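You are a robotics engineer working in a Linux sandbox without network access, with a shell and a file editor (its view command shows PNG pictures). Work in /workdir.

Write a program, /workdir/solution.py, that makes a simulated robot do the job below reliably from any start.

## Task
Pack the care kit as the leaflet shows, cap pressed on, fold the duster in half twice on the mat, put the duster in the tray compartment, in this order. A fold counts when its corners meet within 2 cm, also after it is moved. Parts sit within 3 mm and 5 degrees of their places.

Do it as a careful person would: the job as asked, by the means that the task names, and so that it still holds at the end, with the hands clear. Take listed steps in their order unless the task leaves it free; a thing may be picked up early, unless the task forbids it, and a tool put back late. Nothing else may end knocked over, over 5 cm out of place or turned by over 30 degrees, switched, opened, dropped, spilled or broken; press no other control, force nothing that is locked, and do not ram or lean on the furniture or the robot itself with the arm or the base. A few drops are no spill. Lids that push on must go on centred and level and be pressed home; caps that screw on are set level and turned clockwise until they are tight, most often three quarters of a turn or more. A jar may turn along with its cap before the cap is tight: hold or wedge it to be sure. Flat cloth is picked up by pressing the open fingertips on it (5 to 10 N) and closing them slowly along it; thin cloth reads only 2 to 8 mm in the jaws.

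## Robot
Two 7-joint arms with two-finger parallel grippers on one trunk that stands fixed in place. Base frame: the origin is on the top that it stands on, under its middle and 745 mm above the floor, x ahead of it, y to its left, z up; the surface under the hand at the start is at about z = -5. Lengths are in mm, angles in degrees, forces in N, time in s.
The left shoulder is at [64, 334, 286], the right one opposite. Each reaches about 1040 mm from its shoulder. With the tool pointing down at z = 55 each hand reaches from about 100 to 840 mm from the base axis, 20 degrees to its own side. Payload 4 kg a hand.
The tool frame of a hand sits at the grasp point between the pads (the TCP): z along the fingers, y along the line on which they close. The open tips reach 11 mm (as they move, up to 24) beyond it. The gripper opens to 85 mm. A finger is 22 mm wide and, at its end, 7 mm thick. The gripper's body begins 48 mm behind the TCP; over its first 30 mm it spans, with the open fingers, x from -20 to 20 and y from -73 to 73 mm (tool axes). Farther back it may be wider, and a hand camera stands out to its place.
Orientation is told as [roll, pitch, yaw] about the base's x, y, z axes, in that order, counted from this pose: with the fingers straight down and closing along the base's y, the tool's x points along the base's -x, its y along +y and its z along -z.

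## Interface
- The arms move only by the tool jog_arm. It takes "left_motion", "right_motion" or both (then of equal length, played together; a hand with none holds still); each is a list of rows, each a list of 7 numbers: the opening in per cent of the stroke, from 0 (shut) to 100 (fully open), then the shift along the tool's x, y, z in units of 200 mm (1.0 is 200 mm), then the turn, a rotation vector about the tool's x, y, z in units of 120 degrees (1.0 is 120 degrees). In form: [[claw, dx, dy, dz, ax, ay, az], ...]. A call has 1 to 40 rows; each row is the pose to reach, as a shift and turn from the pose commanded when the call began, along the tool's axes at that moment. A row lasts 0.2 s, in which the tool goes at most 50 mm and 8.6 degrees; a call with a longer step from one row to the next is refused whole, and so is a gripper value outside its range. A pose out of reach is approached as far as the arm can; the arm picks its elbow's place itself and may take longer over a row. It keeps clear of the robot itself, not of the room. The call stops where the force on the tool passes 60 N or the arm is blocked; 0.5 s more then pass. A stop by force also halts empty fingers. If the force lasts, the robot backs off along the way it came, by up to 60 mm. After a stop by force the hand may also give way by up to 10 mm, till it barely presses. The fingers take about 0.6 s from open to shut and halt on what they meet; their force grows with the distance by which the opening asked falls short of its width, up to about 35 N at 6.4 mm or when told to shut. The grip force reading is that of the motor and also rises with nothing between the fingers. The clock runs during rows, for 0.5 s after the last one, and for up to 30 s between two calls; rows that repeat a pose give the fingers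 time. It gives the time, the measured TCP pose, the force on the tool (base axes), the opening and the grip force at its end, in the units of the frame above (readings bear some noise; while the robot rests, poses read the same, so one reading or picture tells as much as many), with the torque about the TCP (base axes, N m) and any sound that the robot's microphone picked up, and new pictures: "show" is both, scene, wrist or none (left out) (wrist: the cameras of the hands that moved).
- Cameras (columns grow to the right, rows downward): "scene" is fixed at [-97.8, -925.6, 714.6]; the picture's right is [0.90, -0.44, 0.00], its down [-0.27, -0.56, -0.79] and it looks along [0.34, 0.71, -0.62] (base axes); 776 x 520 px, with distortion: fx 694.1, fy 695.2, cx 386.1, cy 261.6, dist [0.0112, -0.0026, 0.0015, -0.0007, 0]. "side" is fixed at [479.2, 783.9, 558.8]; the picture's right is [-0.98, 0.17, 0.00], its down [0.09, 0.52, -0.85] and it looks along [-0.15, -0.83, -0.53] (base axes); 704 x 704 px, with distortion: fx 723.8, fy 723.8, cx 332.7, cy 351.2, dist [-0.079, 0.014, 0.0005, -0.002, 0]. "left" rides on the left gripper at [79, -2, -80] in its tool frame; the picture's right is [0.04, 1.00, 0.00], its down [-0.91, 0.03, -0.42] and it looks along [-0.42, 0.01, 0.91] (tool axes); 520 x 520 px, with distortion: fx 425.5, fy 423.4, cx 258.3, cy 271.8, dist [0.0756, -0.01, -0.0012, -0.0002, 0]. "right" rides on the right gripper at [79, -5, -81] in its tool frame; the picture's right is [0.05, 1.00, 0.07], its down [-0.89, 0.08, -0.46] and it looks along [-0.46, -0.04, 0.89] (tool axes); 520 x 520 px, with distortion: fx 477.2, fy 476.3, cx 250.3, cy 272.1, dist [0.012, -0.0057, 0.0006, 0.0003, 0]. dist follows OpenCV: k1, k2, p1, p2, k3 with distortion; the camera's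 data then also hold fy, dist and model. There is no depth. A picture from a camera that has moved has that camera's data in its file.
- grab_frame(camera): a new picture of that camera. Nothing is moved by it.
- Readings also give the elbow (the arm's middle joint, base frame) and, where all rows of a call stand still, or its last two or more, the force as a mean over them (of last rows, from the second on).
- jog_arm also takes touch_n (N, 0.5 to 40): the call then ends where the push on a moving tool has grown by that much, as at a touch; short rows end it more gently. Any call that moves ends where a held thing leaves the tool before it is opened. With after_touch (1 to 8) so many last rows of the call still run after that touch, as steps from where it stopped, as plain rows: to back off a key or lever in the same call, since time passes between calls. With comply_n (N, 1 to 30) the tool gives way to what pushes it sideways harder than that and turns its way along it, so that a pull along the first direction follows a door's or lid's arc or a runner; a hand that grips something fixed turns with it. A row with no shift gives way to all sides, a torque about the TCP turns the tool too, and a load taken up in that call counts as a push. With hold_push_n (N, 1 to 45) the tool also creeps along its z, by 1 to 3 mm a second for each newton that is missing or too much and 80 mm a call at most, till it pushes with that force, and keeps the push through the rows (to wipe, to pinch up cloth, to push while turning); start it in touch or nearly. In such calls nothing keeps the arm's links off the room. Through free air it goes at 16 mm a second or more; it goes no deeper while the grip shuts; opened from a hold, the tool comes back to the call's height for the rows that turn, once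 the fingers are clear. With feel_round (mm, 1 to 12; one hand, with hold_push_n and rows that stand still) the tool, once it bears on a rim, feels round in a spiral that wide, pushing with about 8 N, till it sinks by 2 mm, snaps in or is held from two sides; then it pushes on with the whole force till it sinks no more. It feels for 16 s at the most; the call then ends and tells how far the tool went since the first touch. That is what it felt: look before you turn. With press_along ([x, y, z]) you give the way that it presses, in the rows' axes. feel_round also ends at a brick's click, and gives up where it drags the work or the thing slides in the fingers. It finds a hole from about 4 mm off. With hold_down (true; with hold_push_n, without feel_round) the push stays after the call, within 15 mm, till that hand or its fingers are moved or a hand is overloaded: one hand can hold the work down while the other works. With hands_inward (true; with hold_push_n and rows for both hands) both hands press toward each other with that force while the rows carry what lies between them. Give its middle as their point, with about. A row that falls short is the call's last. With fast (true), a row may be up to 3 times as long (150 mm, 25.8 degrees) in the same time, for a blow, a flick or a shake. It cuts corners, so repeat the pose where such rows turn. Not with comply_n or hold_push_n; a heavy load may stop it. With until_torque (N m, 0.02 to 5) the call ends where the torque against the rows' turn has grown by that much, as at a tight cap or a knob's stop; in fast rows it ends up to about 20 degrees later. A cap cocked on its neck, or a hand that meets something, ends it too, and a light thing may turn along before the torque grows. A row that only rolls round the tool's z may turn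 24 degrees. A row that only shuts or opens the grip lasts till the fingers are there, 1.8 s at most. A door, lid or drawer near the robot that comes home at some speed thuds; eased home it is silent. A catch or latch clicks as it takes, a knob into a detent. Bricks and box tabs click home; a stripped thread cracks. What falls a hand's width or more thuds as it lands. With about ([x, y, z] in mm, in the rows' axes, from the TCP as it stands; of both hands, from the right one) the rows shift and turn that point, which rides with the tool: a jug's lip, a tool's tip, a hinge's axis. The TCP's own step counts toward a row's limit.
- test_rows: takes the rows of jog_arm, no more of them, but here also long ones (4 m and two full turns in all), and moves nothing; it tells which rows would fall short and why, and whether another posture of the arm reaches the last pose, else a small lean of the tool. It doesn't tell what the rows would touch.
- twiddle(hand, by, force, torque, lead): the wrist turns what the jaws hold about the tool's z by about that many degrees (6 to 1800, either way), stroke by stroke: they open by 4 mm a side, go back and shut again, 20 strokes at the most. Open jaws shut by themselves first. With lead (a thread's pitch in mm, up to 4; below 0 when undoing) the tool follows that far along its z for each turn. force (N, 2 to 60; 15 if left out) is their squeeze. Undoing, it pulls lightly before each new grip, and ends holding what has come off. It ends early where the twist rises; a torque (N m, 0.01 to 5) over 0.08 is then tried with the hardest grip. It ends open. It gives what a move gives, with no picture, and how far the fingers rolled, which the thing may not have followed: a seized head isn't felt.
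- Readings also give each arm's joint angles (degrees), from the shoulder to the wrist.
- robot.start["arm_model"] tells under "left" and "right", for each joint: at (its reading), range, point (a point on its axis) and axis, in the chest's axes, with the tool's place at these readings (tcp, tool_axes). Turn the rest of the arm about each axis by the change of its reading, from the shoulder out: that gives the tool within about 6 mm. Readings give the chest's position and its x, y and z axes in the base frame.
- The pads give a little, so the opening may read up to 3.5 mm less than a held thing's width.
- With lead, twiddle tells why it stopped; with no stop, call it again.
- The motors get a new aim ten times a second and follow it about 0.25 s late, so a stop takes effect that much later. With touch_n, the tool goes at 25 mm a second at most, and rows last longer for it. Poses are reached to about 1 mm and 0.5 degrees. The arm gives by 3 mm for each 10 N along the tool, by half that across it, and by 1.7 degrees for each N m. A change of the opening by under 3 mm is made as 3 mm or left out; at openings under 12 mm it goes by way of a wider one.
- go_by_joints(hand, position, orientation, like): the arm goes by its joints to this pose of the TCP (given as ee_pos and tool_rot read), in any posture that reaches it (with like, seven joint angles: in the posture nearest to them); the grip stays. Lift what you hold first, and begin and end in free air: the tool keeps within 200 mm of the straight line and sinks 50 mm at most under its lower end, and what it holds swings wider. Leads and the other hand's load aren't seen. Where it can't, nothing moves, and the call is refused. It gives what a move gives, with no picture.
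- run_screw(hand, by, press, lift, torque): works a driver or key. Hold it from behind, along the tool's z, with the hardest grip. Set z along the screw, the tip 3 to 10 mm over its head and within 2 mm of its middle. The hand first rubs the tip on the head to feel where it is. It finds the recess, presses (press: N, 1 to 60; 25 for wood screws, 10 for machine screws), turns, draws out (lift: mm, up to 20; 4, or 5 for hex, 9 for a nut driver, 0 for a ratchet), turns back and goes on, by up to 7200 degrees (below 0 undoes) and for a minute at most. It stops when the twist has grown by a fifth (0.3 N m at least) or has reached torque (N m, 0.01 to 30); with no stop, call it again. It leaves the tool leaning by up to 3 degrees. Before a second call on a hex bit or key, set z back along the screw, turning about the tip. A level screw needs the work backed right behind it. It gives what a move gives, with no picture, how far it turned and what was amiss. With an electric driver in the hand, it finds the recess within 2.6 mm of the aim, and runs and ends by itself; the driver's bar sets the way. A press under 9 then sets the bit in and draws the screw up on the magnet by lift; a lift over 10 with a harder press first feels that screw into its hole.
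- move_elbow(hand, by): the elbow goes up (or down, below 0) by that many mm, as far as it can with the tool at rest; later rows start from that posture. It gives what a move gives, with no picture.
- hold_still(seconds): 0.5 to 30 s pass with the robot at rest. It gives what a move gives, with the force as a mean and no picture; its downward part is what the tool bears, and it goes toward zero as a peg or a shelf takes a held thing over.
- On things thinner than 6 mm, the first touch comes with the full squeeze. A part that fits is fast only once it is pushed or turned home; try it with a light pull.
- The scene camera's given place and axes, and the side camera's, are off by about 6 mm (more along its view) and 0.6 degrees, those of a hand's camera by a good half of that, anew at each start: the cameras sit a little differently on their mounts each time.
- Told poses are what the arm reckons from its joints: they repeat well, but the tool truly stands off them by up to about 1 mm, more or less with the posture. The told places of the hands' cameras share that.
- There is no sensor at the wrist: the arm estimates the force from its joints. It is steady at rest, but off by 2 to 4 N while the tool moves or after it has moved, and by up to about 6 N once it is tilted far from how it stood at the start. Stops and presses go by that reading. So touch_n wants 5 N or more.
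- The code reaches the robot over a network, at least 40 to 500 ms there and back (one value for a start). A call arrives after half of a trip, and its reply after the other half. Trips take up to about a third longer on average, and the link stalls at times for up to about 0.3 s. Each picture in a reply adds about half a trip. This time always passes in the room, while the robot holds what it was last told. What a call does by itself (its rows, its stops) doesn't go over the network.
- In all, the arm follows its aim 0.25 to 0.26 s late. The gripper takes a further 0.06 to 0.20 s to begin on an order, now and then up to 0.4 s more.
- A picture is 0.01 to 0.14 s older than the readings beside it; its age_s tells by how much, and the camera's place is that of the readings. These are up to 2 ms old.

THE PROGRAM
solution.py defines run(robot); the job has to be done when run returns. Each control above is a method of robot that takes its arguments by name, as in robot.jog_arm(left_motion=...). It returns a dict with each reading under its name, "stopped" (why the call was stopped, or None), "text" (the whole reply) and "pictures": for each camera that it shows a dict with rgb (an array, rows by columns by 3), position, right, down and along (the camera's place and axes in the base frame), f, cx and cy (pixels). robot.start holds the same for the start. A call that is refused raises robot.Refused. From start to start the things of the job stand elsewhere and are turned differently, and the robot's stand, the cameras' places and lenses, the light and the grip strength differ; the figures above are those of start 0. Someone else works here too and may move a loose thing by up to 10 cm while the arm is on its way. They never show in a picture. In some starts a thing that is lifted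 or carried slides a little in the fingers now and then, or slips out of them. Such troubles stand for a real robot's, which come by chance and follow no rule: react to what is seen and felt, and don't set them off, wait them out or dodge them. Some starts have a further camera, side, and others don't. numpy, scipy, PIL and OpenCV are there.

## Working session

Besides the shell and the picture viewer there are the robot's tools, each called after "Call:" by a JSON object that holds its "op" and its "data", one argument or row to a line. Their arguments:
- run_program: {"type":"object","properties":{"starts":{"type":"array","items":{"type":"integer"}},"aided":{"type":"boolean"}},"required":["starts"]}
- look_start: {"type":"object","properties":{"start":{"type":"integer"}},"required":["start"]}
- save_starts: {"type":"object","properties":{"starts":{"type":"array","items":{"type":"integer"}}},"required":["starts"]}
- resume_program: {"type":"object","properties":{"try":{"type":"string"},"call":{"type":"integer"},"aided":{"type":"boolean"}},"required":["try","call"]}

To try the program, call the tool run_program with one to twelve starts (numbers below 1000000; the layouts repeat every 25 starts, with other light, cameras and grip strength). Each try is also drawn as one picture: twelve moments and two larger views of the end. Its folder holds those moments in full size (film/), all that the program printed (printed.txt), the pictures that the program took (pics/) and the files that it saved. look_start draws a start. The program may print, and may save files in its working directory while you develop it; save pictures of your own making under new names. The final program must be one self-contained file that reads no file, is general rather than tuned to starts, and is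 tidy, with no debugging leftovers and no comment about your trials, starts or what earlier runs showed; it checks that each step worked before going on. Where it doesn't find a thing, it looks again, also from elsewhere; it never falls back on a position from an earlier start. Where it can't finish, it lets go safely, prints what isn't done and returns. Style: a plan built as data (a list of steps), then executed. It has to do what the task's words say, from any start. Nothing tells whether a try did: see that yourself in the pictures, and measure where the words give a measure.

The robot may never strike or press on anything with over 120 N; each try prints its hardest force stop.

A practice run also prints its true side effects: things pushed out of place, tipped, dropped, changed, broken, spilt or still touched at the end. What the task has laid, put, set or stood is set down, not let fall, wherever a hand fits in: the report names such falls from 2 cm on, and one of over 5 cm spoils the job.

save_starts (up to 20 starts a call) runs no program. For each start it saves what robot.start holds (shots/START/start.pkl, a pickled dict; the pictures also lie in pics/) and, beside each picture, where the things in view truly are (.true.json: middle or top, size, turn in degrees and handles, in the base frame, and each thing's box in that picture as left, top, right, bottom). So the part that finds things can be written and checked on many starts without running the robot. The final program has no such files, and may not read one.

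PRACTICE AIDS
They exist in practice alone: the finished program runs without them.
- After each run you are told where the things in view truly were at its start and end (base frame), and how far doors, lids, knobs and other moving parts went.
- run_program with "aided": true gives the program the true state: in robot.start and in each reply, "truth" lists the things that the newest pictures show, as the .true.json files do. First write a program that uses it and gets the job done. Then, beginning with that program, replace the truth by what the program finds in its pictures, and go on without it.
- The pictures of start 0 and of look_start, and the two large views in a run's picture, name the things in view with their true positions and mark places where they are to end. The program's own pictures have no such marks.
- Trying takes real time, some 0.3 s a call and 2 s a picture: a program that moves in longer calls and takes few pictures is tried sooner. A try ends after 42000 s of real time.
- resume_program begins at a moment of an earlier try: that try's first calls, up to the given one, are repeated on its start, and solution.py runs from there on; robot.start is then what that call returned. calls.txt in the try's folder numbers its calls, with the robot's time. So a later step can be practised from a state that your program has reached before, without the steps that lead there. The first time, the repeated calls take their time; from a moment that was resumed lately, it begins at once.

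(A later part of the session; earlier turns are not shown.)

```bash
cd /workdir && grep -h -A40 "pre:wax brush" runs/032_start{2,24}/log.txt | cut -c1-170 | sed 's/q \[.*\]//' | head -70; for d in runs/032_* runs/029_*; do grep -h -B2 "REP DROP" $d/log.txt | cut -c1-110; grep -h "REP now\|REP moved" $d/log.txt; done
```

```text
#373 PIC right pre:wax brush
#374 t518.6 jog r {'touch_n': 10} [299.9, -344.8, 59.3] [-0.2, -5.0, -179.8] F [-0.6, -1.2, 0.7] gap 30.4 0.0  
#375 t521.0 jog r  [300.0, -344.8, 59.3] [-0.1, -5.0, -179.9] F [-1.1, -1.0, 1.0] gap 16.1 24.3  
REP gap 16.1 24.3
#376 t522.3 jog r  [300.0, -344.8, 59.8] [-0.1, -5.1, -179.9] F [1.5, -0.7, -19.6] gap 16.1 24.9  
#377 t527.9 jog r  [299.6, -344.6, 68.3] [0.1, -4.9, 179.7] F [1.0, -0.8, -9.9] gap 16.1 24.9  
REP tw 9 -10
#378 t533.5 jog r  [299.7, -344.9, 72.1] [-0.1, -4.8, 179.8] F [0.9, -0.9, -10.5] gap 16.5 25.0  
REP tw 13 -10
#379 t539.1 jog r  [299.6, -344.9, 75.9] [-0.2, -5.1, 179.7] F [-1.3, -0.9, -10.7] gap 16.7 24.8  
REP tw 17 -11
#380 t544.7 jog r  [300.1, -344.8, 80.0] [-0.1, -4.7, 179.8] F [-0.5, -0.8, -9.7] gap 17.2 24.8  
REP tw 21 -10
#381 t550.3 jog r  [300.5, -344.6, 86.3] [0.0, -5.0, 179.8] F [0.3, -0.4, 0.2] gap 17.6 24.5  
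REP tw 27 0
#382 t551.7 jog r  [300.5, -345.0, 144.6] [0.0, -4.9, 179.7] F [-0.1, 0.6, -1.1] gap 17.6 24.9  
#383 PIC right held:wax brush
#384 t553.1 go_ r  [299.7, -344.8, 170.4] [0.0, -5.0, 179.7] F [-0.1, 0.1, -1.5] gap 17.6 24.5  
#385 t556.5 go_ r  [248.8, -32.8, 170.0] [0.0, -5.1, -132.3] F [0.5, -2.6, 1.3] gap 17.6 24.2  
#386 t557.7 go_ r  [249.2, -32.4, 130.1] [0.0, -5.1, -131.8] F [0.2, -0.2, 2.9] gap 17.6 24.6  
#387 t558.6 jog r  [249.4, -32.4, 113.0] [-0.1, -5.0, -132.3] F [-0.3, -1.1, 2.6] gap 17.6 24.8  
#388 t559.6 jog r  [249.9, -33.1, 113.2] [-0.1, -5.0, -131.8] F [-1.7, -0.2, 1.4] gap 17.6 24.5  
#389 t560.6 jog r  [249.4, -32.3, 114.0] [-0.1, -5.0, -131.8] F [-1.1, -1.4, 1.0] gap 17.6 24.5  
#390 t561.6 jog r  [248.6, -33.0, 112.6] [0.4, -5.1, -132.4] F [-0.4, -0.8, 0.4] gap 17.6 24.3  
#391 PIC right above:wax brush
#392 t562.9 jog r  [249.6, -32.0, 88.5] [-0.1, -4.9, -131.8] F [-0.7, -0.7, 1.5] gap 17.6 24.9  
#393 t563.9 jog r  [249.0, -32.5, 88.6] [-0.1, -4.9, -131.8] F [0.4, 0.1, -0.2] gap 17.6 24.6  
#394 t564.9 jog r  [249.0, -32.5, 88.4] [-0.1, -4.9, -132.3] F [-0.6, -0.8, 1.4] gap 17.6 24.7  
#395 t565.8 jog r  [250.0, -32.4, 88.4] [0.3, -5.0, -131.9] F [-1.3, 1.7, 1.3] gap 17.6 24.5  
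#396 PIC right hover:wax brush
REP hov [2, 1, -8] 1
#397 t569.2 jog r {'touch_n': 6} [250.0, -32.5, 72.9] [0.3, -5.0, -131.9] F [-1.3, 0.4, 2.2] gap 17.6 24.7  ["stopped in row 13 (right hand
REP peck 0 -12.4
#398 t570.6 jog r  [250.1, -32.4, 72.9] [0.3, -5.0, -131.9] F [-1.4, 0.7, 1.7] gap 24.4 0.1  
#399 t572.3 jog r  [249.6, -32.5, 158.3] [0.2, -4.9, -131.9] F [0.0, -0.1, -1.1] gap 24.4 0.2  
#400 PIC right done:wax brush
REP end [-129.5, 69.5, -24.0] 0
#401 t574.1 go_ r  [313.9, -88.3, 280.1] [-0.3, 10.1, -135.8] F [1.1, -0.1, -0.3] gap 24.4 0.1  
#402 t574.9 jog r  [313.9, -88.2, 280.0] [-0.2, 10.0, -135.7] F [0.9, -0.1, -0.3] gap 24.4 0.1  
#403 PIC right packed
--
#428 PIC right pre:wax brush
#429 t645.1 jog r {'touch_n': 10} [272.4, -361.8, 56.9] [0.0, -14.9, 166.8] F [0.5, -0.8, 0.4] gap 30.4 0.1  
#430 t648.2 jog r  [272.2, -361.6, 57.0] [0.1, -15.1, 166.7] F [0.5, -1.9, 0.8] gap 15.5 21.8  
REP gap 15.5 21.8
#431 t649.6 jog r  [272.0, -361.9, 58.0] [0.1, -14.9, 166.7] F [3.3, -2.8, -22.3] gap 15.5 21.6  
#432 t655.3 jog r  [272.3, -362.0, 66.1] [0.0, -14.9, 166.5] F [0.1, -0.6, -9.9] gap 16.8 22.1  
REP tw 9 -10
#433 t660.9 jog r  [272.3, -362.3, 69.9] [-0.1, -15.0, 166.6] F [-0.9, 1.4, -10.1] gap 17.2 21.8  
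REP tw 12 -10
#434 t666.5 jog r  [272.1, -361.9, 73.7] [0.3, -15.0, 166.4] F [-1.0, -1.9, -9.7] gap 18.1 22.0  
REP tw 16 -10
#435 t672.1 jog r  [272.4, -362.4, 78.3] [0.2, -15.1, 166.5] F [-0.6, -1.4, -6.5] gap 18.5 21.7  
REP tw 21 -6
#436 t677.8 jog r  [272.7, -362.7, 83.0] [0.0, -14.8, 166.5] F [1.2, -0.3, -6.6] gap 18.5 22.2  
REP tw 26 -7
#437 t683.4 jog r  [272.7, -362.6, 86.9] [0.2, -14.7, 166.5] F [1.5, -1.2, -6.5] gap 18.5 21.9  
REP tw 29 -6
#438 t684.7 jog r  [272.4, -361.9, 139.9] [0.0, -14.9, 166.7] F [0.9, -0.7, 0.2] gap 0.0 17.7  ['stopped in row 4 (right hand): the held thi
REP DROP  [272.4, -361.9, 139.9]
#439 t686.7 jog r  [272.6, -361.9, 140.1] [0.0, -15.1, 166.7] F [-0.3, -0.3, -0.9] gap 84.8 0.1  
#440 t687.5 jog r  [272.4, -362.0, 170.1] [0.0, -14.9, 166.7] F [0.9, -0.7, -0.6] gap 84.8 0.1  
#441 t691.1 go_ r  [198.8, -698.0, 450.9] [-0.1, 25.0, 115.1] F [2.2, -2.9, -1.1] gap 84.8 0.0  
#442 t691.9 jog r  [199.0, -697.7, 451.1] [-0.1, 25.2, 115.1] F [1.1, -2.1, -0.8] gap 84.8 0.0  
#443 PIC right lost:wax brush
#444 t694.8 go_ r  [412.6, -503.2, 451.3] [0.2, 25.1, 158.0] F [0.7, -2.0, -0.3] gap 84.8 0.0  
#445 t695.6 jog r  [412.3, -503.7, 451.4] [0.1, 25.1, 157.9] F [0.6, -2.1, -0.4] gap 84.8 0.0  
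#446 PIC right lost:wax brush
#447 t698.5 go_ r  [437.7, -223.6, 451.3] [0.3, 25.1, -160.0] F [-0.1, -0.5, 0.5] gap 84.8 0.0  
#448 t699.3 jog r  [437.9, -223.8, 451.5] [0.2, 25.1, -160.1] F [0.0, -0.6, 0.3] gap 84.8 0.1  
#294 t441.8 go_ r  [327.7, -326.6, 157.5] [0.3, -9.9, 178.2] F [0.4, 0.8, 0.3] gap 14.0 30.4 q [1, 15, 0, 122,
#295 t443.8 go_ r  [281.4, -229.8, 157.7] [0.5, -9.9, -161.7] F [1.4, 1.3, -0.1] gap 0.0 25.7 q [23, 12, -1, 1
REP DROP e held thing left the tool; th [281.4, -229.8, 157.7]
REP now [254.0, -236.0, 3.0] 90
REP moved [69.0, 71.0, 0.0]
#242 t346.9 go_ r  [340.8, -557.5, 106.7] [0.0, 0.0, 140.5] F [-1.1, 0.1, -1.7] gap 22.9 38.8 q [-38, 24, 1, 1
#243 t349.0 go_ r  [384.9, -423.0, 129.2] [0.4, 0.1, 162.3] F [-1.6, -3.2, 0.0] gap 0.0 32.6 q [-16, 19, 0, 12
REP DROP e held thing left the tool; th [384.9, -423.0, 129.2]
REP now [-115.0, -1546.0, -733.0] 90
REP tw 10 -7
#371 t527.4 jog r  [192.1, -345.1, 140.5] [0.0, -30.1, 172.1] F [0.8, -1.1, -0.9] gap 0.0 22.5 q [-7, 19, 1, 1
REP DROP  [192.1, -345.1, 140.5]
--
REP tw 10 -8
#404 t581.6 jog r  [191.8, -344.4, 139.0] [-0.2, -30.1, 174.4] F [0.0, -1.0, -1.2] gap 0.0 21.8 q [-6, 19, 0, 
REP DROP  [191.8, -344.4, 139.0]
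--
REP tw 29 -8
#445 t661.4 jog r  [192.5, -344.2, 128.0] [-0.4, -29.7, 173.3] F [0.8, -0.6, -0.9] gap 0.0 22.2 q [-6, 21, 1, 
REP DROP  [192.5, -344.2, 128.0]
REP now [185.0, -344.0, 44.0] 0
REP now [185.0, -344.0, 46.0] 1
REP now [181.0, -344.0, 51.0] 6
#215 t334.5 jog r  [683.3, -489.1, 30.7] [0.0, 0.0, 166.1] F [2.1, 0.3, 1.4] gap 22.7 39.3 q [-14, 61, 1, 58, 
#216 t335.8 jog r  [683.1, -489.3, 66.6] [0.0, 0.0, 166.1] F [1.5, 0.2, 0.1] gap 0.0 32.9 q [-14, 58, 1, 57, -
REP DROP  [683.1, -489.3, 66.6]
REP now [677.0, -488.0, 3.0] 0
REP moved [-27.0, -55.0, 0.0]
#232 t340.2 jog r  [-1.0, -234.5, 66.0] [0.0, -35.1, -58.9] F [1.9, -2.3, -1.3] gap 22.5 21.0 q [120, 35, -3, 
#233 PIC right held:bottle cap
REP DROP  [-1.0, -234.5, 66.0]
--
#311 t476.8 go_ r  [222.8, -359.3, 152.3] [-0.2, -14.9, 167.3] F [0.0, -0.7, 0.0] gap 13.7 21.4 q [-11, 8, 0, 
#312 t478.9 go_ r  [256.7, -278.6, 153.1] [0.4, -15.1, -164.6] F [0.5, -1.0, -0.8] gap 0.0 17.8 q [15, 12, 0, 
REP DROP e held thing left the tool; th [256.7, -278.6, 153.1]
--
REP tw 29 -6
#438 t684.7 jog r  [272.4, -361.9, 139.9] [0.0, -14.9, 166.7] F [0.9, -0.7, 0.2] gap 0.0 17.7 q [-8, 15, 2, 12
REP DROP  [272.4, -361.9, 139.9]
--
#491 PIC right hover:wax brush
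REP hov [72, -305, -16] 89
REP DROP  [235.0, -62.5, 86.0]
REP now [148.0, -138.0, 3.0] 90
REP now [249.0, -294.0, 22.0] 0
REP now [268.0, -361.0, 51.0] 1
REP now [305.0, -370.0, 18.0] 89
REP tw 30 -4
#385 t650.1 jog r  [315.4, -399.4, 138.0] [-0.1, -4.7, 166.4] F [0.6, -0.1, -2.1] gap 7.0 1.1 q [-14, 13, 2, 1
REP DROP  [315.4, -399.4, 138.0]
--
REP tw 30 -5
#426 t746.2 jog r  [315.8, -399.4, 139.9] [-0.1, -4.7, 164.9] F [0.5, 0.4, -0.4] gap 0.0 19.7 q [-14, 13, 2, 1
REP DROP  [315.8, -399.4, 139.9]
REP moved [15.0, -69.0, 0.0]
REP now [314.0, -399.0, 46.0] 0
REP now [314.0, -399.0, 49.0] 1
```

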